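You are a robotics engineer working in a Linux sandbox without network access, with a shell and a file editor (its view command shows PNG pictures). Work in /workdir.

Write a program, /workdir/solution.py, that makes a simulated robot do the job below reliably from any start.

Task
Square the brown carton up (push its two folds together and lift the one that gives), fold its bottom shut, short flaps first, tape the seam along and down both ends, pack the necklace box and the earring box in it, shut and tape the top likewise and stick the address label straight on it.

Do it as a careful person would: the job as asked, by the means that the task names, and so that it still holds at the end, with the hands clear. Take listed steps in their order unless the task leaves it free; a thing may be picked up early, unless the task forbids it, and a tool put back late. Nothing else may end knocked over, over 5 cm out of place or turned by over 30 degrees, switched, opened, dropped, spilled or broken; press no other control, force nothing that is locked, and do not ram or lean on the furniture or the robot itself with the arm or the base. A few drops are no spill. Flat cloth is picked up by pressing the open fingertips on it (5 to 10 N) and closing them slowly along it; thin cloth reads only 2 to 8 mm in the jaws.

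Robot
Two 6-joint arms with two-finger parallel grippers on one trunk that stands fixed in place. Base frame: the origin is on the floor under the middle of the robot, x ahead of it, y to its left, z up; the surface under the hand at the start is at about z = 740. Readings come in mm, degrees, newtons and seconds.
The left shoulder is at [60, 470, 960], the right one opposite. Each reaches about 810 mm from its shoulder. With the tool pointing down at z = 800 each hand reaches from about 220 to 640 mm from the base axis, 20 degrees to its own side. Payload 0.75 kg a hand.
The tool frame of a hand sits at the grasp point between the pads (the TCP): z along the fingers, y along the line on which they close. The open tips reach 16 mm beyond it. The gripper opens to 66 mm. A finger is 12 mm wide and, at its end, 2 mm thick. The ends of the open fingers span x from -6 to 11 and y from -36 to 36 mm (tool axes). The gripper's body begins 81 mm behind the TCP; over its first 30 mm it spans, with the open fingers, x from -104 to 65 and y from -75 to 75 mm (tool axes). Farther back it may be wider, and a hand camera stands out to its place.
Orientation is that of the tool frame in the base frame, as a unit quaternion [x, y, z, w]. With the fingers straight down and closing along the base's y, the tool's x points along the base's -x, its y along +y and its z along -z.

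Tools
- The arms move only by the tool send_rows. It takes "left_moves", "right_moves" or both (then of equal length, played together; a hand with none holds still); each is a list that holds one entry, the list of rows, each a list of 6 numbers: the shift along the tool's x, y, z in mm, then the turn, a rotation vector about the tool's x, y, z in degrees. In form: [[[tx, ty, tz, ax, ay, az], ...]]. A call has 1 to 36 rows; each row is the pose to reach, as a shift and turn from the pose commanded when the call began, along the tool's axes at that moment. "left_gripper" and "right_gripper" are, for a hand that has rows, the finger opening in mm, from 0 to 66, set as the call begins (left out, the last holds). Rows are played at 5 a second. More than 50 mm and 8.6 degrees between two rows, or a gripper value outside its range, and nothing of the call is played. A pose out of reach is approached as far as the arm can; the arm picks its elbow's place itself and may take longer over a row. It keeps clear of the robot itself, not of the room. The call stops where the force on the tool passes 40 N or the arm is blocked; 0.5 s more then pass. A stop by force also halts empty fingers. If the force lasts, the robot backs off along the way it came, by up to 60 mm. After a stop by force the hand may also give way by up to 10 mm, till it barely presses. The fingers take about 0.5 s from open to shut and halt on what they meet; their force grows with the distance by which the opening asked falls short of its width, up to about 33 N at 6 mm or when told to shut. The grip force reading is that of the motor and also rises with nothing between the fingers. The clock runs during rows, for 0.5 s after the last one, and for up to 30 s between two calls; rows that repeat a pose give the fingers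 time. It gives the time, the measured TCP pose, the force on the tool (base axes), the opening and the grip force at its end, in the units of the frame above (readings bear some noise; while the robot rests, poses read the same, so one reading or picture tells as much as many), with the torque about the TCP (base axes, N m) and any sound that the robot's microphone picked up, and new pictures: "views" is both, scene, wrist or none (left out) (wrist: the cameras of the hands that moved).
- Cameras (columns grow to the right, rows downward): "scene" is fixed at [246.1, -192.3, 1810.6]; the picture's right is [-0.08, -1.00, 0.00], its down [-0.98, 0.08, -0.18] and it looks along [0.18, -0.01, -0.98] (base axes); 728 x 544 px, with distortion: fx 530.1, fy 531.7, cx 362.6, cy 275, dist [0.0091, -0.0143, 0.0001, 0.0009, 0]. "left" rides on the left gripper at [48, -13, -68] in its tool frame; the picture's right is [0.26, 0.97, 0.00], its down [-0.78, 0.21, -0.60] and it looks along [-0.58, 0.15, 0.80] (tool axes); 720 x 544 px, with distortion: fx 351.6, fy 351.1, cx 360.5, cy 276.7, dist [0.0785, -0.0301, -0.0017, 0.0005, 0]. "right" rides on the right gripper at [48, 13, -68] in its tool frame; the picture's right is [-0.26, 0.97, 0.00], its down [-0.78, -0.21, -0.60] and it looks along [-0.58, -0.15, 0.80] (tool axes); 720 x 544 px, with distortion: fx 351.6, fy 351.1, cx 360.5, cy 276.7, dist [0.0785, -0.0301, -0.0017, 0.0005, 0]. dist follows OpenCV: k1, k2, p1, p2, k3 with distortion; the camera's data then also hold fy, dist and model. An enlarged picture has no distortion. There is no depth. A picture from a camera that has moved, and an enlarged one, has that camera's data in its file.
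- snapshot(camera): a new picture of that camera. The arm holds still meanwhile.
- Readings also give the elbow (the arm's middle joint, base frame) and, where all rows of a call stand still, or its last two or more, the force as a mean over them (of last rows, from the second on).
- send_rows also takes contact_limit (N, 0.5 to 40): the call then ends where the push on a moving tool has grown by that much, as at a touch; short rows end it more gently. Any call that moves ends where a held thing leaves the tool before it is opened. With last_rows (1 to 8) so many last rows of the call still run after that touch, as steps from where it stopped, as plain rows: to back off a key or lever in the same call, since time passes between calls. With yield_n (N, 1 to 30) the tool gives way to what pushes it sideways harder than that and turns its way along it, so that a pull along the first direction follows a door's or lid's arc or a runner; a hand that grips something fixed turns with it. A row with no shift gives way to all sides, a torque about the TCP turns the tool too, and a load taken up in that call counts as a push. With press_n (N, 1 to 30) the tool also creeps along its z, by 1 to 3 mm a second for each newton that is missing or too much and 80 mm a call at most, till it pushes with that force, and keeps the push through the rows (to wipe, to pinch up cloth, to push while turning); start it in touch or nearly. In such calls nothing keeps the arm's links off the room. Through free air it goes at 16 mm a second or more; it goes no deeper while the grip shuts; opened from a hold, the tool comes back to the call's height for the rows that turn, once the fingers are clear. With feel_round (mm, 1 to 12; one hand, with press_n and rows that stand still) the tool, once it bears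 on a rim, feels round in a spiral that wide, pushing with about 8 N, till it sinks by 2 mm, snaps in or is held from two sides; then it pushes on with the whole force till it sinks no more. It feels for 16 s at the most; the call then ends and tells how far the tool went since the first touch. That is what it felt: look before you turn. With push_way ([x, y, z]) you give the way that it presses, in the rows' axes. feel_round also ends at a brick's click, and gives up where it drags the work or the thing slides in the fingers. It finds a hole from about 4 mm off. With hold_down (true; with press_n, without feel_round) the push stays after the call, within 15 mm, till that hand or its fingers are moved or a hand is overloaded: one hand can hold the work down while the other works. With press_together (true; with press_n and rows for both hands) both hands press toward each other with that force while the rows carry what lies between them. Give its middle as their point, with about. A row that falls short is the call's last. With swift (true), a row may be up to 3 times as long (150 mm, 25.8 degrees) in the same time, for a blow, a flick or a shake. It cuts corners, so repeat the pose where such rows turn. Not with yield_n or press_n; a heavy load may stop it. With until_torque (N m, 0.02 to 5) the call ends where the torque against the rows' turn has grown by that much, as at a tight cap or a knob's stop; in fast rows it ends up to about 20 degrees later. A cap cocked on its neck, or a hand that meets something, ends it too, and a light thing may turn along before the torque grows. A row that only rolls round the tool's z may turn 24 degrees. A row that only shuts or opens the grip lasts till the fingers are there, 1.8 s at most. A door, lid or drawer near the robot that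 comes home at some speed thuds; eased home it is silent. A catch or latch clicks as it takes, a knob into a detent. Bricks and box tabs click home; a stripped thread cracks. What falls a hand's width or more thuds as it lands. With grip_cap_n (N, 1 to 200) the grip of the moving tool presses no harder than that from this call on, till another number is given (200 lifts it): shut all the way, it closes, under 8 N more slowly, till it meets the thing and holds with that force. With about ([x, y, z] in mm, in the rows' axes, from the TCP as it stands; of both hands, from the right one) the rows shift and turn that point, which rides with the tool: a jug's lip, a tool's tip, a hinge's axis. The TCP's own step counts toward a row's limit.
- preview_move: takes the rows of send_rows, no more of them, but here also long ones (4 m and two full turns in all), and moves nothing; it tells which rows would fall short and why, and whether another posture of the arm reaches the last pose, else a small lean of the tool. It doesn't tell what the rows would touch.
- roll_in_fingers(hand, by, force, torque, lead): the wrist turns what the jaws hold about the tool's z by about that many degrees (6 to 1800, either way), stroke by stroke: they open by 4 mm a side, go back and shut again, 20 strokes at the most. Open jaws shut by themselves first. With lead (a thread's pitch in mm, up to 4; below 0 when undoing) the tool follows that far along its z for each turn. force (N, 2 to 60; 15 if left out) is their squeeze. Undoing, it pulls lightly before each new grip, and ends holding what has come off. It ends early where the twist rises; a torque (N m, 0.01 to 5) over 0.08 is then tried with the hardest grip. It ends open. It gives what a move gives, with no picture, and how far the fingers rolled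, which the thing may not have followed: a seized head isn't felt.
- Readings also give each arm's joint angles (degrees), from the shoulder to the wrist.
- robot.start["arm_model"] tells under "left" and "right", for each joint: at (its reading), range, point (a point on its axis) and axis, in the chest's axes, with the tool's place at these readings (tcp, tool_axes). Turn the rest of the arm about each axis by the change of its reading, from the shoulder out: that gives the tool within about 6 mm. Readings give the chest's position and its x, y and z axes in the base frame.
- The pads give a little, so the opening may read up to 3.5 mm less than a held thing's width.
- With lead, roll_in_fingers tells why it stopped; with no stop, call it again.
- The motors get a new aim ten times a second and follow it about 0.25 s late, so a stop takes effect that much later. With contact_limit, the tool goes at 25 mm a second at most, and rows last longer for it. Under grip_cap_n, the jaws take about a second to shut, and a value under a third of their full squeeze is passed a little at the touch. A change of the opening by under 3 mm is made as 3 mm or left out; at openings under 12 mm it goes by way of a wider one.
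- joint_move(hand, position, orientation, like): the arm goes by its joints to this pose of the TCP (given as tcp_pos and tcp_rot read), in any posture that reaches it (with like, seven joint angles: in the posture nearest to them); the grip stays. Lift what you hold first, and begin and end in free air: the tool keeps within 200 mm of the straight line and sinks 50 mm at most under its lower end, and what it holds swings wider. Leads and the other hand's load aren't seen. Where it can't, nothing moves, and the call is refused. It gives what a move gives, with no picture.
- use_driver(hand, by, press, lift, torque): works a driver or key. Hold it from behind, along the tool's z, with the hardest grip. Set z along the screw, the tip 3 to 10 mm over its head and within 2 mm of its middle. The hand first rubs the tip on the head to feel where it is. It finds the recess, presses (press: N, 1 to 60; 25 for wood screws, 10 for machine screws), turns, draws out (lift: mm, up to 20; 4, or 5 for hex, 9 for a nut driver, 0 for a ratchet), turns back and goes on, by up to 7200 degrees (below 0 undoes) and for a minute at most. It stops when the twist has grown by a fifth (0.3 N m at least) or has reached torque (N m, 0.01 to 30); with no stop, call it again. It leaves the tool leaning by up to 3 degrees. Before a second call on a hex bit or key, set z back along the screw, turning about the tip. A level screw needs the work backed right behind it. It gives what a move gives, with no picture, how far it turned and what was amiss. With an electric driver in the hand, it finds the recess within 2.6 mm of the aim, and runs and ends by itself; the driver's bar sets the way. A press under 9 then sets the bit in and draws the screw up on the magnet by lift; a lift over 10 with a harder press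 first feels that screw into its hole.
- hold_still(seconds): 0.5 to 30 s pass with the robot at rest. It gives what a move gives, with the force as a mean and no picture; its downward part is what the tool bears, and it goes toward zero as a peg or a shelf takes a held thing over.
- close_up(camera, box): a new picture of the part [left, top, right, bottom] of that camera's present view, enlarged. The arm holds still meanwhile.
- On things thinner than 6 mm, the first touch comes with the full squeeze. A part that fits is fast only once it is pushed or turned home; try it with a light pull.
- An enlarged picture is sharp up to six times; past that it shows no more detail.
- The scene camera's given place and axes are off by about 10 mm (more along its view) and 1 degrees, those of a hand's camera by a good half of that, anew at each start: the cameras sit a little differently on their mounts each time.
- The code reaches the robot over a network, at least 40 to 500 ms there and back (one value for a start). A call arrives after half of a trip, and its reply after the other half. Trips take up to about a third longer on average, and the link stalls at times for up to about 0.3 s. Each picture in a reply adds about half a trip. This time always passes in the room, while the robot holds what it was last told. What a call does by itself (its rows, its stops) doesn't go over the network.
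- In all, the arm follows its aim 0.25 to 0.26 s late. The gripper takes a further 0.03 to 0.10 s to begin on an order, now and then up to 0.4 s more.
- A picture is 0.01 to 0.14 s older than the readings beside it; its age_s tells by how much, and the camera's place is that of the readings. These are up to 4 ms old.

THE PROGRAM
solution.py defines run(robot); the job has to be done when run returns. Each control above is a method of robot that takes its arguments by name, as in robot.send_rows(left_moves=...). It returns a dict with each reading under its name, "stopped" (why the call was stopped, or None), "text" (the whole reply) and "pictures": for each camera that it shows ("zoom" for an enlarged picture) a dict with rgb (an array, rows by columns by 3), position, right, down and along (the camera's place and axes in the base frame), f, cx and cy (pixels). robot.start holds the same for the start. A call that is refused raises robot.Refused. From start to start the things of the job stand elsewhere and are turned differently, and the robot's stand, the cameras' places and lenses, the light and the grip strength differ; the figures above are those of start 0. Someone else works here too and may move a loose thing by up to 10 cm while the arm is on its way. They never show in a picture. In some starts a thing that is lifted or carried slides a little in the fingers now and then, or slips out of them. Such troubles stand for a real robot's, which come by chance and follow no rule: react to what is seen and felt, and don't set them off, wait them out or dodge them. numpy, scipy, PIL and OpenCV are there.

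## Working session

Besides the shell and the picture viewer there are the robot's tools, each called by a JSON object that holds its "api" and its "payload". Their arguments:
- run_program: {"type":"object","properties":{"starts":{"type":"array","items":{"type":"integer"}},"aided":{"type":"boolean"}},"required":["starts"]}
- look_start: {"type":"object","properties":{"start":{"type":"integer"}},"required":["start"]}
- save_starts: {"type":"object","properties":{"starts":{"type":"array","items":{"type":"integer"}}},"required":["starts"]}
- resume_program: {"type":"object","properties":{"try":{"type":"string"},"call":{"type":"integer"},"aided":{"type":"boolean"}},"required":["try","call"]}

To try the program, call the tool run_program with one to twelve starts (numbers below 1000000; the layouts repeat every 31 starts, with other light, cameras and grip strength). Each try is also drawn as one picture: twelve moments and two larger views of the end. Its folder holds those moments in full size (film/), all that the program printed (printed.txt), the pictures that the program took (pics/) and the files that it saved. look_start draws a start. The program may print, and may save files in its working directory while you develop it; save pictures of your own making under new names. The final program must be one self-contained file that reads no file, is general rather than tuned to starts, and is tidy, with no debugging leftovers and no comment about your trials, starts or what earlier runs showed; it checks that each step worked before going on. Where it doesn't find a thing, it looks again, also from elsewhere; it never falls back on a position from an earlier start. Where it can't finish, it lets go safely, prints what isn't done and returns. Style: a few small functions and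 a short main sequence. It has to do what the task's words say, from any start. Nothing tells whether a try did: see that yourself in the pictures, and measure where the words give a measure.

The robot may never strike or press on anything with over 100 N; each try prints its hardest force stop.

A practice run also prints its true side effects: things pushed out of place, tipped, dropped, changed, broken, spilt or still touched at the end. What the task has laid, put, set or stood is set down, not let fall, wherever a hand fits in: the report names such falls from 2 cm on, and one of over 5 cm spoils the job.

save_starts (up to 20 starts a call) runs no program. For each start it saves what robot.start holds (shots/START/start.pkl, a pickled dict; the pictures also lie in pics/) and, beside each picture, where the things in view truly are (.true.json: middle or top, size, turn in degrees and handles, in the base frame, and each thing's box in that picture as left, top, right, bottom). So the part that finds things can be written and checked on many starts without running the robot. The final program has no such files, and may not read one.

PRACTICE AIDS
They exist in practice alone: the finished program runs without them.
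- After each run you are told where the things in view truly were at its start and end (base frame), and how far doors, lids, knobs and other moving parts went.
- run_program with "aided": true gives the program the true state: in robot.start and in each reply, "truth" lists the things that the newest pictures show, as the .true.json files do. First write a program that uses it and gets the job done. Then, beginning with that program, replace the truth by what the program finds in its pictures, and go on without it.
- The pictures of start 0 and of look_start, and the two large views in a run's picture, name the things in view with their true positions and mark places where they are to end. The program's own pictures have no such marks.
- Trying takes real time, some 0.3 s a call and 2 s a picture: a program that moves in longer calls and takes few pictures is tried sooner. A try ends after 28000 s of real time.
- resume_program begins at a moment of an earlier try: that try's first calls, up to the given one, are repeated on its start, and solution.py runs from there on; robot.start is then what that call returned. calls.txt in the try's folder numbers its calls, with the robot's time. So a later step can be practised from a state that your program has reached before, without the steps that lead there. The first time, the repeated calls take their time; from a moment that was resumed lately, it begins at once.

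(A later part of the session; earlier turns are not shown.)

```bash
cd /workdir && cat src/s8_a_carton.py
```

```text
# ---------------------------------------------------------------- where to work

def clearance(things, room):
    return gaps(skin([box for thing in things for box in thing.boxes()], 40), room).min()


def lack(have, need):
    return max(0, need - have)


def elbow_room(hand, pose, opening, room, touching=False):
    """How far a hand in the pose keeps from the room, less what it lacks in reach and in its joints' play."""
    return max((clearances(hand, q, opening, room, None, touching).min() - lack(q[2], 30)
                - 3 * lack(min(joint_margin(q), q[4] - 10), 12) for q in postures(hand, *pose[:2])[:1]), default=-99)


def blend(thing, place, shares=(0, .33, .66, 1), lift=0):
    """The thing on its way to a place."""
    step = np.r_[place[:2] - thing.place[:2], wrap(place[2] - thing.yaw)]
    return [thing.placed(thing.place + step * share, lift) for share in shares]


def near(thing, place, within, turn):
    return norm(thing.place[:2] - place[:2]) < within and abs(wrap(thing.yaw - place[2])) < turn


def cheapest(cost, ideal, weights, *ranges):
    """The place (x, y, yaw) from the ranges with the least sum of its cost and its weighted distance from the ideal."""
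    places = np.array(list(itertools.product(*ranges)), float)
    distances, best = np.abs(places - ideal) @ weights, (np.inf, None)
    for k in np.argsort(distances):
        if distances[k] < best[0]:
            best = min(best, (distances[k] + cost(places[k]), k))
    return places[best[1]]


def choose_places(job):
    """Places for squaring the carton, for folding and taping it, for turning it over and for raising the tape gun."""
    flat, gun = job.carton, job.things['tape gun']
    job.gun_rest = gun.placed((job.front + 250, job.left_edge - 925, 0))
    stays = job.things['label feeder'].boxes() + job.gun_rest.boxes() + [job.leaflet]
    erect = flat.but(shear=90, R=np.eye(3)).resting()
    turns = somersault(erect.folded(range(4), 90))

    def squaring(place):
        carton = flat.placed(place)
        hands = [elbow_room('left', anchor(carton, 18, 0, up), 0, stays) for up in (0, 50)] + [elbow_room('right', notch(carton, 2, 12), 66, stays)]
        return (3 * lack(min(hands), 12) + 4 * lack(clearance([carton, sheared(carton, 135)], stays), 20)
                + 2 * lack(anchor(carton, 0, 0)[0][0], job.front + 30) + 2 * lack(place[0], job.front + 100)
                + 2 * lack(720, norm(carton.at(-150, 0, 100)[:2] - shoulder('left')[:2])))

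    def working(place):
        return 3 * lack(clearance([erect.placed(place)], stays), 40) + 3 * lack(place[0], job.front + 70)

    def packing(place):
        return working(place) + 4 * lack(622, norm(place[:2] - shoulder('left')[:2]))

    def turning(place):
        steps = [step.placed(place) for step in turns[::2]]
        hands = [elbow_room(hand, spindle(step, hand, 1, 0, 20), 66 * (hand == 'right'), stays) for hand in SIDE for step in steps[::5]]
        return 3 * lack(clearance(steps, stays), 25) + 3 * lack(min(hands), 10) + 3 * lack(place[0], job.front + 55)

    def raising(place):
        return 4 * lack(clearance([gun.placed(place)], [job.leaflet]), 25) + lack(place[0], job.front + 150)

    job.squaring_place = cheapest(squaring, (465, -200, -90), (.4, .1, .6), range(405, 501, 15), range(-360, -60, 10), range(-100, -59, 10))
    if near(flat, np.array([462, -220, -88]), 150, 13) and 425 < flat.place[0] < 500 and squaring(flat.place) < 10:
        job.squaring_place = flat.place
    job.bottom_place = cheapest(working, (395, -85, -50), (1, .7, 4), range(355, 446, 10), range(-145, -20, 10), (-58, -50))
    job.top_place = cheapest(packing, (395, -40, -50), (1, .7, 4), range(345, 446, 10), range(-100, 0, 10), (-58, -50))
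    job.turning_place = cheapest(turning, (410, -90, -86), (1, .3, 3), range(365, 456, 15), range(-210, -20, 15), (-86, -78))
    job.raising_place = cheapest(raising, (470, -460, 32), (1, 1, 1), range(410, 531, 15), range(-520, -440, 20), [32])
    square, turned = flat.placed(job.squaring_place), [step.placed(job.turning_place) for step in turns]
    hands = [('left', anchor(square, 10, 0), 0), ('right', notch(square, 2, 12), 66),
             ('left', spindle(turned[-1], 'left', 1, 0, 20), 0), ('right', spindle(turned[-1], 'right', 1, 0, 20), 66)]
    cartons = blend(flat, job.squaring_place)[1:] + [sheared(square, 135)] + turned
    boxes = [box for hand, pose, opening in hands for q in postures(hand, *pose[:2])[:1] for box in arm_boxes(hand, q, opening)]
    job.keep_out = ([box.grown(15) for box in boxes + [box for carton in cartons for box in carton.boxes()]]
                    + [erect.placed(place).grown(45) for place in (job.bottom_place, job.top_place, job.turning_place)])


# ---------------------------------------------------------------- the two small boxes

def item_grip(item, height=0, lean=16):
    return item.at(-4, 0, item.half[2] - 1) + Z * height, item.R @ aimed(0, 90 - lean)


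def pick_item(job, name, leans=(16,)):
    bot = job.bot

    def planner(item):
        options = {(turn, lean): [item_grip(item.placed(item.place + [0, 0, turn]), height, lean) for height in (70, 25, 0)]
                   for turn in (0, 180) for lean in leans}
        return [Plan('left', options, 66, job.room(name), cost=lambda _, lean: lean / 2)]

    item, plan = engage(job, name, planner)
    bot.go('left', plan.poses[1])
    bot.settle('left')
    bot.go('left', plan.poses[2], speed=8)
    bot.grip('left', 0)
    if abs(bot.left.opening + 2 - 2 * item.half[1]) > 5:
        raise Trouble(f'the {name} is not between the fingers')
    item = job.things.pop(name).placed(item.place + [0, 0, plan.key[0]])
    bot.left.held = item.seen_from(*bot.left.pose)
    bot.go('left', plan.poses[0])


def holding(held, thing, height=0):
    """Tool pose that brings what is held to where the thing is, or above it."""
    R = thing.R @ held.R.T
    return thing.centre + Z * height - R @ held.centre, R


def set_item_down(job):
    """Stand the box that the left hand holds on a free part of the table."""
    bot, held = job.bot, job.bot.left.held
    item = held.but(centre=Z * (TABLE + held.half[2]), R=np.eye(3))
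    room = job.room()
    things = [box for thing in job.things.values() for box in thing.boxes()]

    def cost(place):
        there = item.placed(place)
        corners = there.skin()
        tight = (lack(clearance([there], job.keep_out), 5) + lack(clearance([there], things), 25)
                 + lack(corners[:, 0].min(), job.front - 8) + lack(job.left_edge + 15, corners[:, 1].max()))
        return 4 * tight + 2 * lack(min(elbow_room('left', pose, 66, room, True) for pose in (item_grip(there), holding(held, there))), 8)

    item = item.placed(cheapest(cost, (job.front + 110, job.left_edge - 50, -45), (.05, .05, .02),
                                range(job.front + 20, 660, 20), range(0, job.left_edge, 15), (45, 0, -45, -90, -135)))
    plan = Plan('left', {(): [holding(held, item, height) for height in (70, 20, 0)]}, 50, room)
    travel(bot, 'left', plan.joints[0], room)
    bot.go('left', plan.poses[1])
    bot.settle('left')
    bot.go('left', plan.poses[2], speed=5)
    bot.grip('left', 66)
    bot.left.held = None
    leave(job, ['left'], item)


def clear_the_way(job):
    """Move the tape gun and the small boxes aside if they lie where the carton or the hands will need room."""
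    if clearance([job.things['tape gun']], job.keep_out) < 0:
        move_gun(job, job.gun_rest.place)
    job.gun_rest = job.things['tape gun']
    for name in sorted((item.name for item in ITEMS), key=lambda name: -job.things[name].centre[1]):
        if clearance([job.things[name]], job.keep_out) < -4:
            pick_item(job, name, (16, 32, 45))
            set_item_down(job)


def pack_item(job, name, side):
    """Lay a box in the carton beside the seam. It goes in tilted, so that the gripper clears the flaps."""
    bot = job.bot
    pick_item(job, name)
    held = bot.left.held

    def inside(carton):
        height = 2 * CARD + 1 + held.half[1] * sin(16) + held.half[2] * cos(16)
        return held.but(centre=carton.at(0, side * 29, height - TOP), R=carton.R @ rx(side * 16))

    def planner(carton):
        p, R = holding(held, inside(carton))
        poses = [(p + Z * 185, R @ ry(-14))] + [(p + Z * height, R) for height in (120, 40, 0)]
        return [Plan('left', {(): poses}, 50, job.room())]

    carton, plan = engage(job, 'carton', planner)
    bot.go('left', plan.poses[1])
    bot.settle('left')
    bot.go('left', *plan.poses[2:], speed=8)
    bot.grip('left', 60)
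    bot.left.held = None
    p, R = plan.poses[-1]
    bot.go('left', (p - R[:, 2] * 15, R), plan.poses[2], plan.poses[0], speed=10)
    if not is_packed(job, held):
        job.things[name] = held.placed(carton.place).variants()[0]
        raise Lost(f'the {name} is not seen in the carton')


def is_packed(job, item):
    """Whether a fair part of the box is seen on the carton's floor."""
    job.withdraw()
    carton = job.measure(job.carton)
    floor = area(-90, 90, -60, 60, 2 * CARD + 30 - TOP, 4)
    for evidence in job.look_at(carton):
        points = carton.centre + floor @ carton.R.T
        points = points[in_sight(evidence.view.eye[0], points, carton.boxes())]
        if len(points) and evidence.view.sample(points[None], colour_maps(evidence.view.rgb)[item.colour]).sum() * 16 > 700:
            job.packed.add(item.name)
            job.things.pop(item.name, None)
    return item.name in job.packed


# ---------------------------------------------------------------- squaring the carton and standing it up

def drag_flat(job, share=1):
    """Slide the flat carton to its place under two pressing fingertips, or as far as they reach."""
    bot, force = job.bot, 7

    def press(carton, hand, x, z, dip, roll, height=0, force=0):
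        point = np.r_[carton.at(x, 0, z)[:2], TABLE + 10 + height]
        return tip_at(point, aimed(heading(job.carton.at(x, 0, z) - shoulder(hand)), dip, roll), Z * force)

    def way(carton):
        return blend(carton, job.squaring_place, np.linspace(0, share, 4))

    def planner(carton):
        return [Plan(hand, {key: [press(carton, hand, *key, 40)] + [press(step, hand, *key) for step in way(carton)]
                            for key in itertools.product(xs, (-30, 30, -100, 100), (90, 75, 60, 50, 42), (0, 90, -90))},
                     0, job.room('carton'), cost=lambda x, z, dip, roll: (90 - dip) * (.3 if roll else .5) + abs(z) / 10)
                for hand, xs in (('left', (-150, -90, -50)), ('right', (150, 110)))]

    try:
        carton, *plans = engage(job, 'carton', planner)
    except NoWay:
        if share < .4:
            raise
        return drag_flat(job, share * .55)
    steps = way(carton)
    for part, *bearing in ((steps[:1], 2, 0), (steps[:1], 0, force), (steps[1:], 0, force), (steps[-1:], 0, 0)):
        bot.follow({plan.hand: [press(step, plan.hand, *plan.key, *bearing) for step in part] for plan in plans},
                   speed=7, turn=3)
    return leave(job, SIDE, steps[-1], height=50)


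def fold_frame(carton):
    """Middle of the lowest wall of a lying carton, on the table, and the way along it."""
    along = carton.R[:, 0]
    return np.r_[carton.centre[:2], TABLE] - along * WIDE / 2 * cos(carton.shear) + carton.R[:, 2] * 30, along


def sheared(carton, shear):
    """A lying carton at another shear, with its lowest wall where it was."""
    return carton.moved(carton.R[:, 0] * WIDE / 2 * (cos(shear) - cos(carton.shear)), np.eye(3)).but(shear=shear).resting()


def anchor(carton, gap, force, height=0):
    """Left fingertips on the table against the lower left fold."""
    origin, along = fold_frame(carton)
    return tip_at(origin - along * (LONG / 2 + 1 + gap) + Z * height, frame(along * sin(42) - Z * cos(42), along), -along * force)


def notch(carton, angle, gap=0, push=0, down=0):
    """Right hand, open, with the tip of its outer finger in the right fold, which has come round by the angle."""
    origin, along = fold_frame(carton)
    outward = along * cos(angle) + Z * sin(angle)
    point = origin + along * (LONG / 2 + gap) + Z * CARD + outward * WIDE
    return tip_at(point, frame(-along * sin(27) - Z * cos(27), -along), along * push + outward * down, -33)


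def square_up(job):
    """Push the folds together and lift the right one round, well past square, since the card springs back."""
    bot = job.bot

    def planner(carton):
        first, room = carton.shear, job.room('carton')
        lefts = [anchor(carton, 20, 0, 50), anchor(carton, 9, 0)]
        rights = [shifted(notch(carton, first, 13), Z * 50)] + [notch(carton, angle, 13) for angle in (first, 45, 90, 140)]
        return [Plan('left', {(): lefts}, 0, room), Plan('right', {(): rights}, 66, room)]

    carton, *plans = engage(job, 'carton', planner)
    first = carton.shear
    bot.follow({'left': [anchor(carton, 9, 0, 6), anchor(carton, 4, 0)],
                'right': [notch(carton, first, gap) for gap in (13, 6)]}, speed=6)
    bot.settle('right', .7)
    bot.follow({'left': [anchor(carton, 0, 1, -1)], 'right': [notch(carton, first, 0, 1)]}, speed=3)
    for angles, speed in (([first] + list(range(5, 16, 5)), 4), (range(22, 41, 9), 8), (range(50, 91, 10), 10)):
        angles = [angle for angle in angles if angle >= first]
        pushes = np.interp(angles, (15, 40, 90), (16, 7, 3))
        if angles:
            bot.follow({'left': [anchor(carton, 0, max(push, 7), -1) for push in pushes],
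                        'right': [notch(carton, angle, 0, push) for angle, push in zip(angles, pushes)]}, speed=speed)
    bot.go('right', notch(carton, 90, down=8))
    bot.go('left', anchor(carton, 15, 0, 10), anchor(carton, 25, 0, 60), anchor(carton, 80, 0, 130))
    bot.go('right', *(notch(carton, angle, down=8) for angle in range(100, 141, 10)), speed=8)
    bot.wait(5)
    bot.go('right', *(notch(carton, angle, down=(angle - 90) / 10) for angle in (130, 120, 110)), speed=8)
    bot.go('right', shifted(notch(carton, 110), Z * 30), speed=8)
    leave(job, ['right'], *(sheared(carton, shear) for shear in (92, 66, 40, 10)), height=40)


def flap_grip(carton, side, depth, along, slant, flip):
    """Jaws on the free edge of a long flap."""
    hinge, axes = carton.flap(side, carton.upper[side])
    return carton.at(*hinge + axes @ [0, along, FLAP - depth]), carton.R @ axes @ rx(slant) @ frame(-Z, X * flip)


def move_by_flap(job, side, ways, slants):
    """Take the carton by a long flap with the right hand and move it along the best of the ways."""
    bot = job.bot

    def planner(carton):
        room, options = job.room('carton'), {}
        for way in ways(carton):
            tight = 2 * lack(clearance(way[1:-1], room[len(SURROUNDINGS):]), 20)
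            for key in itertools.product((0, -20), slants, (1, -1)):
                options[(tight, way[-1], *key)] = ([flap_grip(way[0], side, -25, *key)] + [flap_grip(step, side, 11, *key) for step in way]
                                                   + [flap_grip(way[-1], side, -30, *key)])
        return [Plan('right', options, 44, room, cost=lambda tight, *_: tight)]

    carton, plan = engage(job, 'carton', planner)
    bot.go('right', plan.poses[1], speed=8)
    bot.settle('right')
    bot.grip('right', 0)
    if not 1 < bot.right.opening < 6:
        raise Trouble('the flap is not between the fingers')
    bot.go('right', *plan.poses[2:-2], speed=12)
    bot.go('right', plan.poses[-2], speed=6)
    bot.grip('right', 30)
    bot.go('right', plan.poses[-1], speed=10)
    leave(job, ['right'], plan.key[1], height=30)


def stand_up(job):
    """Tip the lying carton onto its top flaps."""
    def ways(carton):
        for x, y in itertools.product({max(x, job.front + 70) for x in (385, 415)}, (-110, -160, -220, -280)):
            yield [step.but(R=step.R @ rx(-angle)).placed(step.place, lift).folded([1], bend) for angle, lift, bend in
                   ((0, 0, -8), (10, 55, -4), (25, 100, 0), (45, 120, 0), (65, 120, 0), (90, 100, 0), (90, 47, 0))
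                   for step in blend(carton, np.array([x, y, max(carton.yaw, -88)]), [angle / 90])]

    move_by_flap(job, 1, ways, (-20, -10, 0, 10, 20))


def carry(job, place):
    move_by_flap(job, 3, lambda carton: [[carton] + blend(carton, place, lift=22) + [carton.placed(place)]], (-10, 0, 10, 20))


# ---------------------------------------------------------------- moving the carton between two hands

def clasp(job, way, grasp, keys, openings):
    """Press on both short walls and move the carton through the poses of a way."""
    bot = job.bot

    def planner(carton):
        steps = way(carton)
        stages = [(steps[0], 20)] + [(step, 0) for step in steps] + [(steps[-1], 20)]
        rooms = [job.room('carton') + step.boxes() for step, _ in stages]
        return [Plan(hand, {key: [grasp(step, hand, *key, gap) for step, gap in stages] for key in keys[hand]},
                     openings[hand], rooms) for hand in SIDE]

    carton, *plans = engage(job, 'carton', planner)
    steps = way(carton)
    for part, gap, force, speed in ((steps[:1], 3, 0, 6), (steps[:1], 0, 12, 6), (steps[1:-1], 0, 12, 9),
                                    (steps[-1:], 0, 12, 6), (steps[-1:], 0, 0, 6), (steps[-1:], 20, 0, 8)):
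        bot.follow({plan.hand: [grasp(step, plan.hand, *plan.key, gap, force) for step in part] for plan in plans},
                   speed=speed, turn=4)
    return steps[-1]


def on_end(carton, hand, R, z, gap, force):
    outward = -SIDE[hand] * carton.R[:, 0]
    return tip_at(carton.at(0, 0, z) + outward * (END + gap), R, outward * force)


def slide_shut(job, place):
    """Carry the carton level when its flaps give no hold."""
    def grasp(carton, hand, bearing, dip, roll, gap, force=0):
        return on_end(carton, hand, aimed(bearing, dip, roll), -5, gap + 3, force)

    keys = {hand: list(itertools.product(bearings, (35, 45, 55), (0, 180)))
            for hand, bearings in (('left', (-60, -75, -90)), ('right', (80, 95, 110)))}
    end = clasp(job, lambda carton: [carton] + blend(carton, place, lift=20) + [carton.placed(place)], grasp, keys,
                {'left': 0, 'right': 0})
    leave(job, SIDE, end)


def somersault(carton):
    """The carton, standing or lying on its side, on its way till it stands upside down."""
    first = 90 * carton.lying
    stages = ((20, 18), (45, 20), (70, 40), (90, 60), (110, 50), (135, 35), (160, 30), (180, 25), (180, 0))
    return [carton.but(R=carton.R @ rx(first - angle)).resting().moved(Z * lift, np.eye(3))
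            for angle, lift in ((first, 0), (first, 15)) + stages[3 * carton.lying:]]


def spindle(carton, hand, flip, roll, gap, force=0):
    """The left fingertips as a fixed point to turn about; the open right hand as a chuck that turns the carton."""
    if hand == 'left':
        return on_end(carton, hand, aimed(carton.yaw, 13, roll), -13, gap + 3, force)
    tilt = np.interp(carton.R[2, 2], (-1, -.9, .7, 1), (-10, -4, 3, 15))
    return on_end(carton, hand, carton.R @ ry(-tilt) @ frame(-X, Y * flip), -13, gap + 5 * abs(sin(tilt)), force)


def turn_over(job):
    keys = {'left': [(1, 0), (1, 180)], 'right': [(1, 0), (-1, 0)]}
    end = clasp(job, somersault, spindle, keys, {'left': 0, 'right': 66})
    leave(job, SIDE, *end.but(R=rz(end.yaw)).variants()[2::-1])


# ---------------------------------------------------------------- folding the flaps

def push_plan(job, carton, hand, side, stages, bearings, dips, room=()):
    """Closed fingertips through stages (the flap's angle; out, along and up on it), clear of the other hand's half."""
    outward = carton.R @ carton.wall(side)[1][:, 0]
    room = job.room('carton') + [Box(carton.centre - outward * 100 + Z * 200, frame(outward, Z), (260, 400, 200)), *room]
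    first, last = stages[0][0], stages[-1][0]
    options = {(bearing, dip, roll): [tip_at(carton.on_flap(side, *stage), aimed(
        heading(-outward) + bearing, dip[0] + (dip[1] - dip[0]) * (stage[0] - first) / (last - first), roll)) for stage in stages]
        for bearing in bearings for dip in dips for roll in (0, 90, 180, -90)}
    return Plan(hand, options, 0, [room + carton.folded([side], stage[0]).boxes() for stage in stages])


def fold_plan(job, carton, hand, side, last, along=0, room=()):
    angles = np.linspace(min(carton.upper[side], 45), last, 8)
    stages = [(angles[0], 27, along, 55)] + [(angle, CARD / 2, along, 55) for angle in angles]
    dips = ((45, 60), (55, 70), (60, 80)) if last > 100 else ((35, 45), (45, 55), (55, 65))
    return push_plan(job, carton, hand, side, stages, (-40, -20, 0, 20, 40, 55, 70), dips, room)


def fold_short_flaps(job):
    carton, *plans = engage(job, 'carton', lambda carton: [fold_plan(job, carton, 'left', 2, 122), fold_plan(job, carton, 'right', 0, 122)])
    push_flaps(job, plans)
    leave(job, SIDE, carton.folded(SHORT_FLAPS, 62), height=80)


def crimp(job, side):
    """Squeeze a short flap down toward its wall till the crease has set."""
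    bot = job.bot

    def planner(carton):
        Q = carton.R @ rz(90 * side)
        options = {(y, lean, flip): [tip_at(carton.centre + Q @ [x, y, z], Q @ frame(-Z, X * flip) @ ry(-lean))
                                     for x, z in ((98, 109), (94, 16), (102, 16))]
                   for y in (-20, 0, 20) for lean in (0, 10, 20, -10, -20) for flip in (1, -1)}
        return [Plan('right', options, 66, job.room('carton') + carton.folded([side], None).boxes())]

    carton, plan = engage(job, 'carton', planner)
    bot.go('right', *plan.poses[1:], speed=10)
    with suppress(Dropped):
        bot.grip('right', 14)
    bot.wait(12)
    bot.grip('right', 66)
    leave(job, ['right'], carton.folded([side], 88), height=95)


def spread_long_flaps(job):
    """Bend the long flaps outward, to make room for the gripper."""
    def planner(carton):
        return [push_plan(job, carton, hand, side, [(first, -24, 0, 105), (first, -24, 0, 58)] + [
            (angle, -10, 0, 58) for angle in np.linspace(first, -48, 4)[1:]], range(-90, 91, 30), ((55, 55), (65, 65), (75, 75)))
            for hand, side in zip(SIDE, LONG_FLAPS) for first in [carton.upper[side]]]

    carton, *plans = engage(job, 'carton', planner)
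    push_flaps(job, plans)
    job.bot.follow({plan.hand: [shifted(plan.poses[-1], Z * 50 - carton.R[:, 1] * SIDE[plan.hand] * 12)] for plan in plans}, speed=10)
    leave(job, SIDE, carton.folded(LONG_FLAPS, -15), height=30)


def bear_down(job, force):
    """Have the left hand press on the carton where it is, and stay there."""
    p, R = job.bot.left.aim
    job.bot.go('left', (p, R, wrench(Z * force, R @ [4, 0, 16])), speed=4)
    job.bot.left.busy = True


def seam_plan(job, carton):
    """The open left hand comes in over the flap that has sprung up and lands astride the seam, clear of the gun's way."""
    carton = carton.folded(range(4), 90)
    room = job.room('carton') + carton.boxes() + gun_room(carton, (15, 66, 25), (15, 110, 25))
    return Plan('left', {(bearing, dip, roll): [tip_at(carton.at(-70, y, TOP + z), aimed(carton.yaw + bearing, dip, roll))
                                                for y, z in ((16, 77), (16, 47), (8, 22), (0, 0))]
                         for bearing in (0, -15, -30) for dip in (38, 45, 52, 60) for roll in (0, 180)}, 66, room)


def shut_long_flaps(job):
    """Fold both long flaps and leave the right hand on its own."""
    def planner(carton):
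        return [fold_plan(job, carton, 'left', 1, 92), fold_plan(job, carton, 'right', 3, 92, 12, seam_plan(job, carton).boxes())]

    carton, *plans = engage(job, 'carton', planner)
    push_flaps(job, plans)
    job.bot.right.busy = True
    rise(job.bot, ['left'], 80)
    job.things['carton'] = carton.folded([0, 2, 3], 90).folded([1], 45)


def hold_flaps(job):
    """Leave the left hand holding both long flaps shut."""
    bot = job.bot
    carton, plan = engage(job, 'carton', lambda carton: [seam_plan(job, carton)])
    bot.go('left', *plan.poses[1:], speed=8)
    bear_down(job, 13)
    hands, bot.right.busy = ['right'] * bot.right.busy, False
    if not leave(job, hands, carton.folded(range(4), 90), height=80).shut:
        raise Trouble('the long flaps do not stay shut under the hand')
```

```bash
cd /workdir && cat src/s8_b_tape.py src/s9_main.py src/dv_hooks.py src/dv_run.py
```

```text
# ---------------------------------------------------------------- the tape gun

PADS = np.array([4, 0, 8.])
GUN_HELD = Gun().but(centre=PADS + ry(-53) @ [85, 18, 0], R=ry(-53))
AXLE = TOP + 12
WALL = END + 12


def gun_way(gun, raised, lean, height=0):
    """The right hand on the handle, with the gun raised by so many degrees about its roller."""
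    R = gun.R @ ry(-lean) @ DOWN
    return gun.at(148, -18, -29) + gun.R @ ry(raised) @ [-233, 0, 29] - R @ PADS + Z * height, R


def grip_gun(job):
    """Take the lying gun by its handle."""
    bot = job.bot
    gun, plan = engage(job, 'tape gun', lambda gun: [
        Plan('right', {(): [gun_way(gun, 0, 0, height) for height in (100, 35, 0)]}, 66, job.room('tape gun'))])
    bot.go('right', *plan.poses[1:])
    bot.settle('right')
    bot.grip('right', 0)
    bot.grip('right', 0)
    if not 18 < bot.right.opening < 27:
        raise Trouble('the handle is not between the fingers')
    job.gun_home = job.gun_home or gun
    return gun


def slide_gun(job, gun, place):
    job.bot.go('right', *(gun_way(step, 0, 0) for step in blend(gun, place)[1:]), speed=12, turn=4)
    gun = job.things['tape gun'] = gun.placed(place)
    return gun


def release_gun(job):
    job.bot.grip('right', 66)
    leave(job, ['right'], job.things['tape gun'], height=100)


def move_gun(job, place):
    slide_gun(job, grip_gun(job), place)
    release_gun(job)


def hanging(gun):
    """The right hand with the gun hanging upright above where it was raised."""
    return gun_way(gun, 62, 66, 110)[0], gun_way(gun, 0, 37)[1]


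def take_gun(job):
    """Stand the gun up on its roller, so that it comes to hang in the fingers at a slant."""
    bot = job.bot
    gun = slide_gun(job, grip_gun(job), job.raising_place)
    bot.go('right', *(gun_way(gun, *step) for step in ((15, 20), (30, 55), (42, 80), (50, 78), (62, 66))), speed=12, turn=4)
    bot.right.held = GUN_HELD
    del job.things['tape gun']
    bot.go('right', gun_way(gun, 62, 66, 50), hanging(gun), speed=10, turn=3)
    roll(job, (190, 110, 0, -150), turn=3)


def put_gun_down(job, place):
    bot, gun = job.bot, Gun().placed(job.raising_place)
    bot.go('right', hanging(gun), gun_way(gun, 62, 66, 40), speed=15, turn=3)
    bot.go('right', gun_way(gun, 62, 66), speed=6)
    bot.right.held, job.things['tape gun'] = None, gun
    bot.go('right', *(gun_way(gun, *step) for step in ((50, 72), (38, 66), (26, 45), (13, 20), (0, 0))), speed=10, turn=4)
    slide_gun(job, gun, place)
    release_gun(job)


def see_gun_seat(job):
    """See how the gun has slid and turned in the plane between the fingers."""
    arm = job.bot.right
    gun = arm.held.moved(*arm.pose)
    plane = gun.centre, gun.R @ rx(-90)
    evidences = [evidence.seen_from(*plane) for evidence in job.look_at(gun)]
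    gun = fit(evidences, gun.seen_from(*plane), 25, 15)
    if judge(evidences, gun.sketch(), gun.place)[0] < .25:
        raise Dropped('the tape gun is not seen in the hand')
    arm.held = gun.moved(*plane).seen_from(*arm.pose)


def roller_at(carton, held, x, z, tilt, y=0, force=(0, 0)):
    """Tool pose and load with the roller's axle at x, z of the carton, pushed back by a force along x and z."""
    G, force = carton.R @ ry(tilt) @ np.column_stack([-Z, -X, Y]), carton.R @ [force[0], 0, force[1]]
    grip = held.R.T @ (PADS - held.centre)
    lever = G @ (ROLLER - grip)
    prying = (cross(lever, force) + cross(G @ (held.middle - grip), -Z * held.weight)) @ G[:, 2] / 1000
    R = G @ rz(-4.5 * np.tanh(prying / .9) - .3 * prying) @ held.R.T
    return carton.at(x, y, z) - lever - R @ PADS, R, wrench(force, lever + R @ PADS)


def gun_room(carton, *stations):
    return [box.moved(*roller_at(carton, GUN_HELD, *station)[:2]) for station in stations for box in GUN_HELD.boxes() + GRIPPER]


def roll(job, *stations, **pace):
    """Take the roller through stations. Gives how often tape was heard to come off."""
    bot, before = job.bot, len(job.bot.sounds)
    bot.go('right', *(roller_at(job.carton, bot.right.held, *station) for station in stations), **pace)
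    return bot.sounds[before:].count('rip')


def roll_on_wall(job, way, heights, tilt):
    """Run the roller along a short wall, harder each time, till the tape is heard to come off."""
    heard = 0
    for force in (9.5, 11, 12.5):
        push = (0, (way * force, 0))
        heard += roll(job, (way * WALL, heights[0], tilt), (way * WALL, heights[0], tilt, *push), speed=5)
        heard += roll(job, (way * WALL, heights[1], tilt, *push), (way * (WALL + 2), heights[1], tilt), speed=4)
        if heard >= 2:
            return
        roll(job, *((way * (WALL + 14), z, tilt) for z in heights[::-1]), speed=8)


def roll_on_top(job, first, last, tilts):
    push = (0, (0, 9))
    roll(job, (first, AXLE + 1, tilts[0]), (first, AXLE, tilts[0], *push), (last, AXLE, tilts[1], *push), speed=5)


def tape_far_half(job):
    """With the flaps held at the near end, tape from the middle of the seam on and down the far wall."""
    if not job.carton.shut:
        shut_long_flaps(job)
    hold_flaps(job)
    take_gun(job)
    roll(job, (50, 100, 20, -90), (15, 95, 25), turn=3)
    job.bot.settle('right')
    see_gun_seat(job)
    job.measure(job.carton)
    roll_on_top(job, 15, 102, (25, 28))
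    roll(job, (104, AXLE + 4, 30), (WALL + 2, AXLE + 2, 42), (WALL + 6, 46, 50), speed=6, turn=3)
    roll_on_wall(job, 1, (46, 2), 50)
    roll(job, (140, 5, 46), (145, 40, 36, -130), (170, 100, 15, -140), speed=10, turn=3)
    job.bot.left.busy = False
    if not leave(job, ['left'], job.carton, job.carton.folded(LONG_FLAPS, 43), height=80).shut:
        raise Trouble('the tape does not hold the flaps')


def steady_plan(job, carton):
    """The closed left hand on the flap beside the seam, clear of the gun's way up the near wall."""
    room = job.room() + gun_room(carton, (-140, 0, 0), (-122, 0, 8), (-122, 50, 8))
    return Plan('left', {(x, y, bearing, dip, turn): [tip_at(carton.at(x, y, TOP + z), aimed(carton.yaw + bearing, dip, turn)) for z in (32, 0)]
                         for x in (-50, -25, 0) for y in (25, 40, 55) for bearing in (-35, -50, -65) for dip in (35, 45, 55)
                         for turn in (0, 90, 180, -90)}, 0, room, cost=lambda x, y, *_: y / 2)


def tape_near_half(job):
    """Tape up the near wall and along the seam, onto the first piece."""
    bot = job.bot
    if not bot.right.held:
        take_gun(job)
    carton, plan = engage(job, 'carton', lambda carton: [steady_plan(job, carton)])
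    bot.go('left', plan.poses[1], speed=6)
    bear_down(job, 20)
    roll(job, (-30, 90, 0, -140), (-155, 70, 0, -60), (-150, 5, 0), turn=3)
    bot.settle('right')
    see_gun_seat(job)
    roll_on_wall(job, -1, (4, 46), 2)
    roll(job, (-132, 50, 2), speed=4)
    bot.left.busy = False
    bot.go('left', plan.poses[0], shifted(plan.poses[0], carton.R @ [-30, 110, 40]), speed=12)
    roll(job, (-135, 85, 8), speed=10)
    job.measure(carton)
    roll(job, (-88, 85, 10), speed=10)
    bot.settle('right')
    roll_on_top(job, -88, 30, (10, 15))
    roll(job, (30, AXLE + 4, 15), (40, 100, 15), (190, 100, 0, -150), speed=12, turn=3)


def is_taped(job, hand, middle, along):
    """Whether tape is seen all along a stretch of the seam, given by its middle and half its run in the carton's frame."""
    carton, outward = job.carton, Z if along[0] else X * np.sign(middle[0])
    points = carton.centre + (middle + np.multiply.outer(np.linspace(-1, 1, 9), along)[:, None]
                              + np.multiply.outer([-52, -44, 44, 52, -13, 13], Y)) @ carton.R.T
    if hand:
        target = carton.at(*middle)
        job.peer(hand, target, [target + rz(turn) @ carton.R @ outward * 230 + Z * 220
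                                for turn in (0, -20, -35, -50, -65)])
    view = job.bot.view(hand or 'scene')
    warmth = np.log(view.sample(points, cv2.GaussianBlur(view.rgb, (0, 0), 1)) + 15.) @ [1, 0, -1]
    return (warmth[:, 4:].min(1) > np.median(warmth[:, :4], 1) + .2).all()


def bare_ends(job):
    """The halves of the seam, 1 the far and -1 the near one, that lack tape on top or down their wall."""
    job.withdraw()
    if not job.carton.shut:
        return [1, -1]
    ends = ((1, 'right'), (-1, 'left'))
    bare = [way for way, _ in ends if not is_taped(job, None, np.array([way * 48, 0, TOP]), X * 48)]
    return bare + [way for way, hand in ends if way not in bare and not is_taped(job, hand, np.array([way * END, 0, 28]), Z * 16)]


# ---------------------------------------------------------------- the label

def label_grip(label, bearing, dip, turn, gap=0, height=0):
    """The left fingers above and below the free end of a label that lies level."""
    R = label.R @ ry(dip) @ aimed(bearing, 0, turn)
    return tip_at(label.at(-35, -bearing * .3, height) - R[:, 2] * gap, R)


def label_place(carton):
    return Label(carton.at(0, 38, TOP), carton.R)


def peel_label(job):
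    bot = job.bot

    def planner(feeder):
        return [Plan('left', {key: [label_grip(feeder, key[0], 15, key[1], *back) for back in ((40, 0), (0, 0), (0, 15), (10, 60))]
                              + [label_grip(label_place(job.carton), key[0], 24, key[1], 0, height) for height in (74, 8)]
                              for key in itertools.product((-45, -30, -15), (90, -90))}, 30, job.room(),
                     cost=lambda bearing, _: bearing / 5)]

    feeder, plan = engage(job, 'label feeder', planner)
    bot.go('left', plan.poses[1], speed=6)
    bot.settle('left', .8)
    bot.grip('left', 0)
    bot.left.held, job.label_hold = Label(feeder.centre, feeder.R).seen_from(*bot.left.pose), plan.key
    bot.go('left', plan.poses[2], speed=4)
    bot.go('left', plan.poses[3], speed=8)


def dab_plan(job, label, xs, room):
    return Plan('right', {key: [tip_at(label.at(x, 0, z), aimed(*key)) for x, z in [(xs[0], 33)] + [(x, 3) for x in xs]]
                          for key in itertools.product((20, 40, 60, 80), (60, 70, 80), (0, 90, 180, -90))}, 0, room)


def dab(job, label, plan, x, *stages):
    job.bot.go('right', *(tip_at(label.at(x, 0, z), aimed(*plan.key), Z * force) for z, force in stages), speed=7)


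def lay_label(job):
    """Hold the label over its flap, dab its far end down and let go of it."""
    bot, (bearing, turn) = job.bot, job.label_hold
    carton, plan = engage(job, 'carton', lambda carton: [Plan('left', {(): [
        label_grip(label_place(carton), bearing, 24, turn, 0, height) for height in (74, 38, 18, 8)]}, 0, job.room())])
    for pose in plan.poses[1:]:
        bot.go('left', pose, speed=5)
        bot.settle('left')
    label, bot.left.held = label_place(carton), None
    job.label = label
    dabs = dab_plan(job, label, [30], job.room() + bulk(bot.left))
    travel(bot, 'right', dabs.joints[0], job.room(), 0)
    dab(job, label, dabs, 30, (5, 0), (0, 6))
    bot.grip('left', 10)
    back = -label.R @ rz(bearing) @ X
    bot.go('left', shifted(plan.poses[-1], back * 25), speed=4)
    bot.go('left', shifted(plan.poses[-1], back * 70 + Z * 40), speed=8)
    job.withdraw(['left'])
    dab(job, label, dabs, 30, (33, 0))


def press_label(job):
    """Dab the label down from end to end and see that it lies straight."""
    label, xs = job.label, (38, 15, 0, -14, -28, -38)
    plan = dab_plan(job, label, xs, job.room())
    travel(job.bot, 'right', plan.joints[0], job.room(), 0)
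    for x in xs:
        dab(job, label, plan, x, (17, 0), (5, 0), (0, 6), (17, 0))
    carton = leave(job, ['right'], job.carton, height=90)
    job.label = job.measure(label_place(carton))
    if not near(job.label, label_place(carton).place, 30, 8):
        raise Trouble('the label is not straight')
# ---------------------------------------------------------------- the job

def until(job, done, action, *arguments, tries=3):
    """Repeat an action till its result is seen."""
    for _ in range(tries):
        if done():
            return
        action(job, *arguments)
    if not done():
        raise Trouble(f'{action.__name__.replace("_", " ")} did not work')


def get_ready(job):
    for hand in SIDE:
        job.bot.jump(hand)
    job.things.clear()
    job.leaflet = calibrate(job.bot, 50 * job.retries)
    job.fixed.append(job.leaflet)
    job.survey()


def make_room(job):
    choose_places(job)
    clear_the_way(job)


def bring_carton(job, place):
    until(job, lambda: not job.carton.lying, stand_up)
    within = (15, 5) if job.retries else (30, 9)
    until(job, lambda: near(job.carton, place, *within), carry if job.carton.upper[3] < 30 else slide_shut, place)


def square_carton(job):
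    if job.carton.shear < 20:
        until(job, lambda: near(job.carton, job.squaring_place, 18, 7), drag_flat)
    until(job, lambda: abs(job.carton.shear - 90) < 12, square_up)


def shut_and_tape(job, place, gun):
    bring_carton(job, place)
    if min(job.carton.upper[1::2]) < 30:
        until(job, lambda: min(job.carton.upper[::2]) > 50, fold_short_flaps)
        for side in SHORT_FLAPS:
            crimp(job, side)
            until(job, lambda: job.carton.upper[side] > 80, crimp, side)
    bare = bare_ends(job)
    if 1 in bare:
        tape_far_half(job)
    if -1 in bare:
        tape_near_half(job)
    if bare:
        put_gun_down(job, (gun or job.gun_home).place)
        job.measure(job.carton)
        if bare_ends(job):
            raise Trouble('a part of the seam has no tape')


def turn_carton(job):
    if not job.carton.lying and not job.carton.lower[0]:
        bring_carton(job, job.turning_place)
    until(job, lambda: job.carton.lower[0], turn_over)


def pack_boxes(job):
    for item, side in zip(ITEMS, (1, -1)):
        if item.name not in job.packed:
            bring_carton(job, job.top_place)
            until(job, lambda: max(job.carton.upper[1::2]) < -7, spread_long_flaps)
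            pack_item(job, item.name, side)


def put_gun_back(job):
    until(job, lambda: near(job.things['tape gun'], job.gun_home.place, 25, 12), move_gun, job.gun_home.place)


def stick_label(job):
    if not job.label:
        if not job.bot.left.held:
            bring_carton(job, job.top_place)
            peel_label(job)
        lay_label(job)
    press_label(job)


STEPS = [('find the things', get_ready), ('make room', make_room), ('square the carton up', square_carton),
         ('fold and tape the bottom', lambda job: shut_and_tape(job, job.bottom_place, job.gun_rest)),
         ('turn the carton over', turn_carton), ('pack the two boxes', pack_boxes),
         ('fold and tape the top', lambda job: shut_and_tape(job, job.top_place, None)),
         ('put the tape gun back', put_gun_back), ('stick the label on', stick_label)]


def let_go(job):
    """End all pressing and take the hands away. What they carry stays in them."""
    bot = job.bot
    for hand, arm in bot.arms.items():
        bot.jump(hand)
        if arm.held and arm.opening < 15 and not isinstance(arm.held, Label):
            job.things[arm.held.name], arm.held = arm.held.moved(*arm.pose).variants()[0], None
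        arm.busy = False
        if not arm.held and 1 < arm.opening < 60:
            with suppress(Trouble):
                bot.grip(hand, min(66, arm.opening + 35))
    for hand, arm in bot.arms.items():
        if np.abs(arm.goal - WATCH[hand]).max() > 5:
            with suppress(Trouble):
                bot.go(hand, shifted(arm.aim, -25 * arm.aim[1][:, 2] * (not arm.held)), speed=8)
            with suppress(Trouble):
                rise(bot, [hand], 120 if arm.held else 70)
    job.withdraw()


def put_down(job):
    """Lay down the tape gun or a box that a hand still carries."""
    if job.bot.right.held:
        put_gun_down(job, job.gun_rest.place)
    if isinstance(job.bot.left.held, Item):
        set_item_down(job)


def recover(job):
    """After a mishap, free the hands and find everything again."""
    let_go(job)
    for thing in [job.things[name] for name in ('carton', 'tape gun', *(item.name for item in ITEMS)) if name in job.things]:
        if not (isinstance(thing, Item) and job.carton.lower[0] and is_packed(job, thing)):
            try:
                job.measure(*thing.variants())
            except Lost:
                job.search(*thing.variants(), reach=300)
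    put_down(job)


def attempt(job, step, most=4):
    for job.retries in range(most):
        try:
            if job.retries:
                recover(job)
            return step(job)
        except Trouble as trouble:
            if job.retries == most - 1:
                raise
            print(f'Trying again: {trouble}.')


def run(robot):
    job = Job(robot)
    for done, (_, step) in enumerate(STEPS):
        try:
            attempt(job, step)
        except Exception as trouble:
            for action in (let_go, put_down):
                with suppress(Trouble):
                    action(job)
            print(f'Stopped: {trouble}. Not done: {", ".join(what for what, _ in STEPS[done:])}.')
            return
    print('The carton is packed, taped and labelled.')
# ---- DEV HOOKS
import pickle, time, copy, traceback, os
np.set_printoptions(precision=1, suppress=True, linewidth=200)
class Log:
    def __init__(self, robot):
        self.robot = robot; self.start = robot.start; self.Refused = robot.Refused; self.n = 0; self.truth = {}; self.t = robot.start.get('t', 0); self.views = []
        self.took(robot.start)
    def took(self, r):
        if 'truth' in r: self.last = {t['name'].replace('brown carton ', ''): t for t in r['truth']}; self.truth.update(self.last)
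        if r.get('t'): self.t = r['t']
    def __getattr__(self, name):
        def f(**kw):
            try: r = getattr(self.robot, name)(**kw)
            finally: self.n += 1
            self.took(r); self.reply = r
            if r.get('stopped'): print(f'  STOP {self.t:.0f}s call {self.n}', str(r['stopped'])[:90])
            if 'short' in r['text']: print(f'  SHORT {self.t:.0f}s call {self.n}', [l[:150] for l in r['text'].split('\n') if 'short' in l])
            return r
        return f
_view = Bot.view
def _logged_view(self, camera='scene', box=None):
    v = _view(self, camera, box); log = self.robot
    if isinstance(log, Log):
        d = dict(vars(v)); d['rgb'] = None; d.update(truth=copy.deepcopy(getattr(log, 'last', {})), zoom=box is not None, call=log.n, tag=getattr(log, 'tag', ''), t=log.t)
        log.views.append(d); v.index = len(log.views)-1
    return v
Bot.view = _logged_view
def dump_views(log): pickle.dump(log.views, open('views.pkl', 'wb'))
# ---- DEV RUNNER
import sys
def freeze(o):
    if isinstance(o, (Box, Arm, View)): return {'__c': type(o).__name__, 'v': {k: freeze(v) for k, v in vars(o).items() if k != 'rgb'}}
    if isinstance(o, dict): return {k: freeze(v) for k, v in o.items()}
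    if isinstance(o, list): return [freeze(v) for v in o]
    return copy.deepcopy(o)
def thaw(o):
    if isinstance(o, dict) and '__c' in o:
        c = globals()[o['__c']]; n = c.__new__(c); vars(n).update(thaw(o['v'])); return n
    if isinstance(o, dict): return {k: thaw(v) for k, v in o.items()}
    if isinstance(o, list): return [thaw(v) for v in o]
    return o
CPS = {}
def checkpoint(job, name):
    log = job.bot.robot
    CPS[log.n] = (log.step, name, freeze({k: v for k, v in vars(job).items() if k != 'bot'}), freeze({k: v for k, v in vars(job.bot).items() if k not in ('robot', 'left', 'right')}))
def restore(job, run, call):
    cps = pickle.load(open(f'/workdir/runs/{run}/cps.pkl', 'rb')); step, name, j, b = cps[max(k for k in cps if k <= call)]
    vars(job).update(thaw(j)); vars(job.bot).update(thaw(b)); job.bot.left, job.bot.right = job.bot.arms.values()
    log = job.bot.robot; log.n = call
    r = log.start if 'left_tcp_pos' in log.start else log.hold_still(seconds=.5)
    for a in job.bot.arms.values(): a.read(r)
    if call not in cps:
        for h in SIDE: job.bot.jump(h)
    return step
TNAME = {'label': 'address label', 'label feeder': 'address label', 'tape gun': 'red tape gun', 'carton': 'brown carton'}
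def versus(thing, T):
    t = T.get(TNAME.get(thing.name, thing.name))
    if thing.name != 'carton':
        if t is None: return 'no truth'
        d = thing.place-np.r_[t['centre'][:2], t['yaw']+90*(thing.name != 'tape gun')]; d[2] = wrap(d[2], 180)
        return f'err {d}' + (f" tilt {t['tilt']}" if t['tilt'] else '')
    walls = [thing.at(*thing.wall(s)[0]) for s in range(4)]
    ds = [min((walls[s]-T[n]['centre'] for s in ss), key=norm) for n, ss in (('brown carton', (1, 3)), ('back wall', (1, 3)), ('left wall', (0, 2)), ('right wall', (0, 2))) if n in T]
    up = ['-']*4
    for n, f in T.items():
        if n.endswith('flap'):
            s, e = min(((s, e) for s in range(4) for e in (1, -1)), key=lambda k: norm(thing.at(*thing.flap(k[0], 0, k[1])[0])-f['pivot']))
            if e == 1: up[s] = round(f['now'])
    return (f"err {np.mean(ds, 0) if ds else ''} yaw {wrap(thing.yaw-t['yaw'], 180) if t else 99:.1f} tilt {t and t['tilt']} shear {thing.shear}/{T.get('left wall', {}).get('now')}"
            f" flaps {[a if a is None else round(a) for a in thing.upper]}/{up}").replace("'", '')
def callers(skip=2):
    f = sys._getframe(skip); out = []
    while f and f.f_code.co_name != 'run':
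        if f.f_code.co_name not in ('<lambda>', 'planner', '<listcomp>', 'wrapped', 'until', 'attempt'): out.append(f.f_code.co_name)
        f = f.f_back
    return out
LOG = []
def note(log, *words): LOG.append(f'{log.n} {log.t:.0f}s '+' '.join(str(w) for w in words))
_judge, _measure, _plan, _best_fit = judge, Job.measure, Plan.__init__, best_fit
FITS = []; MOVED = {}
def judge(evidences, sketch, place):
    global JUDGED; JUDGED = _judge(evidences, sketch, place); return JUDGED
def best_fit(evidences, guesses, reach, turn):
    r = _best_fit(evidences, guesses, reach, turn); FITS.append(([e.view.index for e in evidences], freeze(list(guesses)), freeze(r), reach, turn, callers())); return r
def _logged_measure(self, *guesses):
    log = self.bot.robot; first = len(log.views)
    try: return _measure(self, *guesses)
    finally:
        T = {}
        for v in log.views[first:]: T.update(v['truth'])
        th = thaw(FITS[-1][2])
        note(log, f'  F{len(FITS)-1}', '<'.join(callers()[:2]), th.name[:6], th.place.round(), 'q%.2f s%.1f' % JUDGED, ''.join(v['camera'][0] for v in log.views[first:]), versus(th, T))
        for o in self.things.values():
            t = T.get(TNAME.get(o.name, o.name))
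            if t and o.name not in ('carton', 'label feeder', th.name) and norm(o.centre[:2]-t['centre'][:2]) > 18 and MOVED.get(o.name) != t['centre']:
                MOVED[o.name] = t['centre']; note(log, '  MOVED', o.name, o.place, t['centre'], t['yaw'], t['tilt'])
Job.measure = _logged_measure
def _logged_plan(self, *a, **k):
    _plan(self, *a, **k)
    note(THE_LOG, '    plan', next(c for c in callers() if c not in ('engage', 'push_plan', 'fold_plan')), self.hand[0], round(self.score), str(tuple(np.round(x).astype(int).tolist() for x in self.key if not isinstance(x, Box))).replace(' ', ''))
Plan.__init__ = _logged_plan
def wrapped(name):
    f = globals()[name]
    def wrapped(job, *a, **k):
        checkpoint(job, name); note(job.bot.robot, name.upper(), *[x for x in a if isinstance(x, (int, str))]); return f(job, *a, **k)
    wrapped.__name__ = name; globals()[name] = wrapped
for _n in 'drag_flat square_up stand_up carry slide_shut turn_over fold_short_flaps crimp spread_long_flaps shut_long_flaps hold_flaps grip_gun pick_item set_item_down tape_far_half tape_near_half put_gun_down bare_ends peel_label lay_label press_label recover'.split(): wrapped(_n)
_roll = roll
def roll(job, *s, **k):
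    r = _roll(job, *s, **k)
    if any(len(x) > 4 for x in s): note(job.bot.robot, '    roll', s[-1][:2], 'rips', r, 'e', job.carton.R.T@(job.bot.right.pose[0]-job.bot.right.aim[0]))
    return r
_seat = see_gun_seat
def see_gun_seat(job):
    log = job.bot.robot; arm = job.bot.right
    try: _seat(job)
    finally:
        t = log.truth.get('red tape gun'); g = arm.held.moved(*arm.pose); d = arm.held.seen_from(GUN_HELD.centre, GUN_HELD.R)
        note(log, '  seat', d.centre, 'turn %.1f' % heading(d.R[[0, 2], 0]), 'q%.2f s%.1f' % JUDGED, t and f"err in gun {g.R.T@(g.centre-t['centre'])} truth {t['yaw']} {t['tilt']} {t['foot_top_z']}")
        FITS.append(([len(log.views)-k for k in (3, 2, 1)], freeze([GUN_HELD.moved(*arm.pose)]), freeze(g), 0, 0, ['seat']))
_taped, _packed, _attempt, _settle = is_taped, is_packed, attempt, Bot.settle
def is_taped(job, hand, middle, along):
    r = _taped(job, hand, middle, along); note(job.bot.robot, '    taped', hand, middle, r, 'view', len(job.bot.robot.views)-1); return r
def is_packed(job, item):
    r = _packed(job, item); log = job.bot.robot; t = log.truth.get(item.name)
    note(log, '    packed', item.name, r, t and (job.carton.R.T@(t['centre']-job.carton.centre), wrap(t['yaw']+90-job.carton.yaw, 180), t['tilt'])); return r
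def settle(self, hand, *a):
    _settle(self, hand, *a); arm = self.arms[hand]
    if isinstance(arm.held, Label):
        l = arm.held.moved(*arm.pose); THE_JOB.look_at(l); t = self.robot.truth.get('address label')
        note(self.robot, '    label at', l.centre, round(l.yaw), 'view', len(self.robot.views)-1, t and (t['centre'], t['yaw'], t['tilt'], t['foot_top_z']))
Bot.settle = settle
def loud(f):
    def wrapped(job):
        try: return f(job)
        except Exception as e:
            log = job.bot.robot; where = [f'{x.name}:{x.lineno}' for x in traceback.extract_tb(e.__traceback__) if x.name not in ('wrapped', '<lambda>', 'until')]
            note(log, 'TROUBLE', repr(e), where); print(f'  call {log.n}', [w.split(':')[0] for w in where][-4:])
            if not isinstance(e, Trouble): traceback.print_exc()
            for cam in ('scene', 'left', 'right'): job.bot.view(cam)
            note(log, '  views', len(log.views)-3, {k: (t['centre'], t['yaw'], t['tilt']) for k, t in getattr(log, 'last', {}).items() if k in ('red tape gun', 'necklace box', 'earring box', 'brown carton')})
            raise
    return wrapped
recover = loud(recover)
def run(robot):
    global THE_LOG, THE_JOB
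    log = THE_LOG = Log(robot); job = THE_JOB = Job(log); first = restore(job, *RESUME) if RESUME else 0; t0 = time.time()
    try:
        for log.step in range(first, LAST):
            what, step = STEPS[log.step]; log.tag = what; checkpoint(job, what); note(log, '==', log.step, what)
            attempt(job, loud(step), 1+RECOVER)
            if log.step == 0: note(log, 'edges', job.front, job.left_edge)
        checkpoint(job, 'end'); print('ALL STEPS RAN')
    except Exception as e:
        print('FAILED', log.step, what, repr(e))
    finally:
        import resource
        print('calls', log.n, 'robot s', round(log.t), 'real s', round(time.time()-t0), 'cpu', round(time.process_time()), 'MB', resource.getrusage(0).ru_maxrss//1024)
        dump_views(log); pickle.dump(CPS, open('cps.pkl', 'wb')); pickle.dump(FITS, open('fits.pkl', 'wb')); open('log.txt', 'w').write('\n'.join(LOG)+'\n')
```

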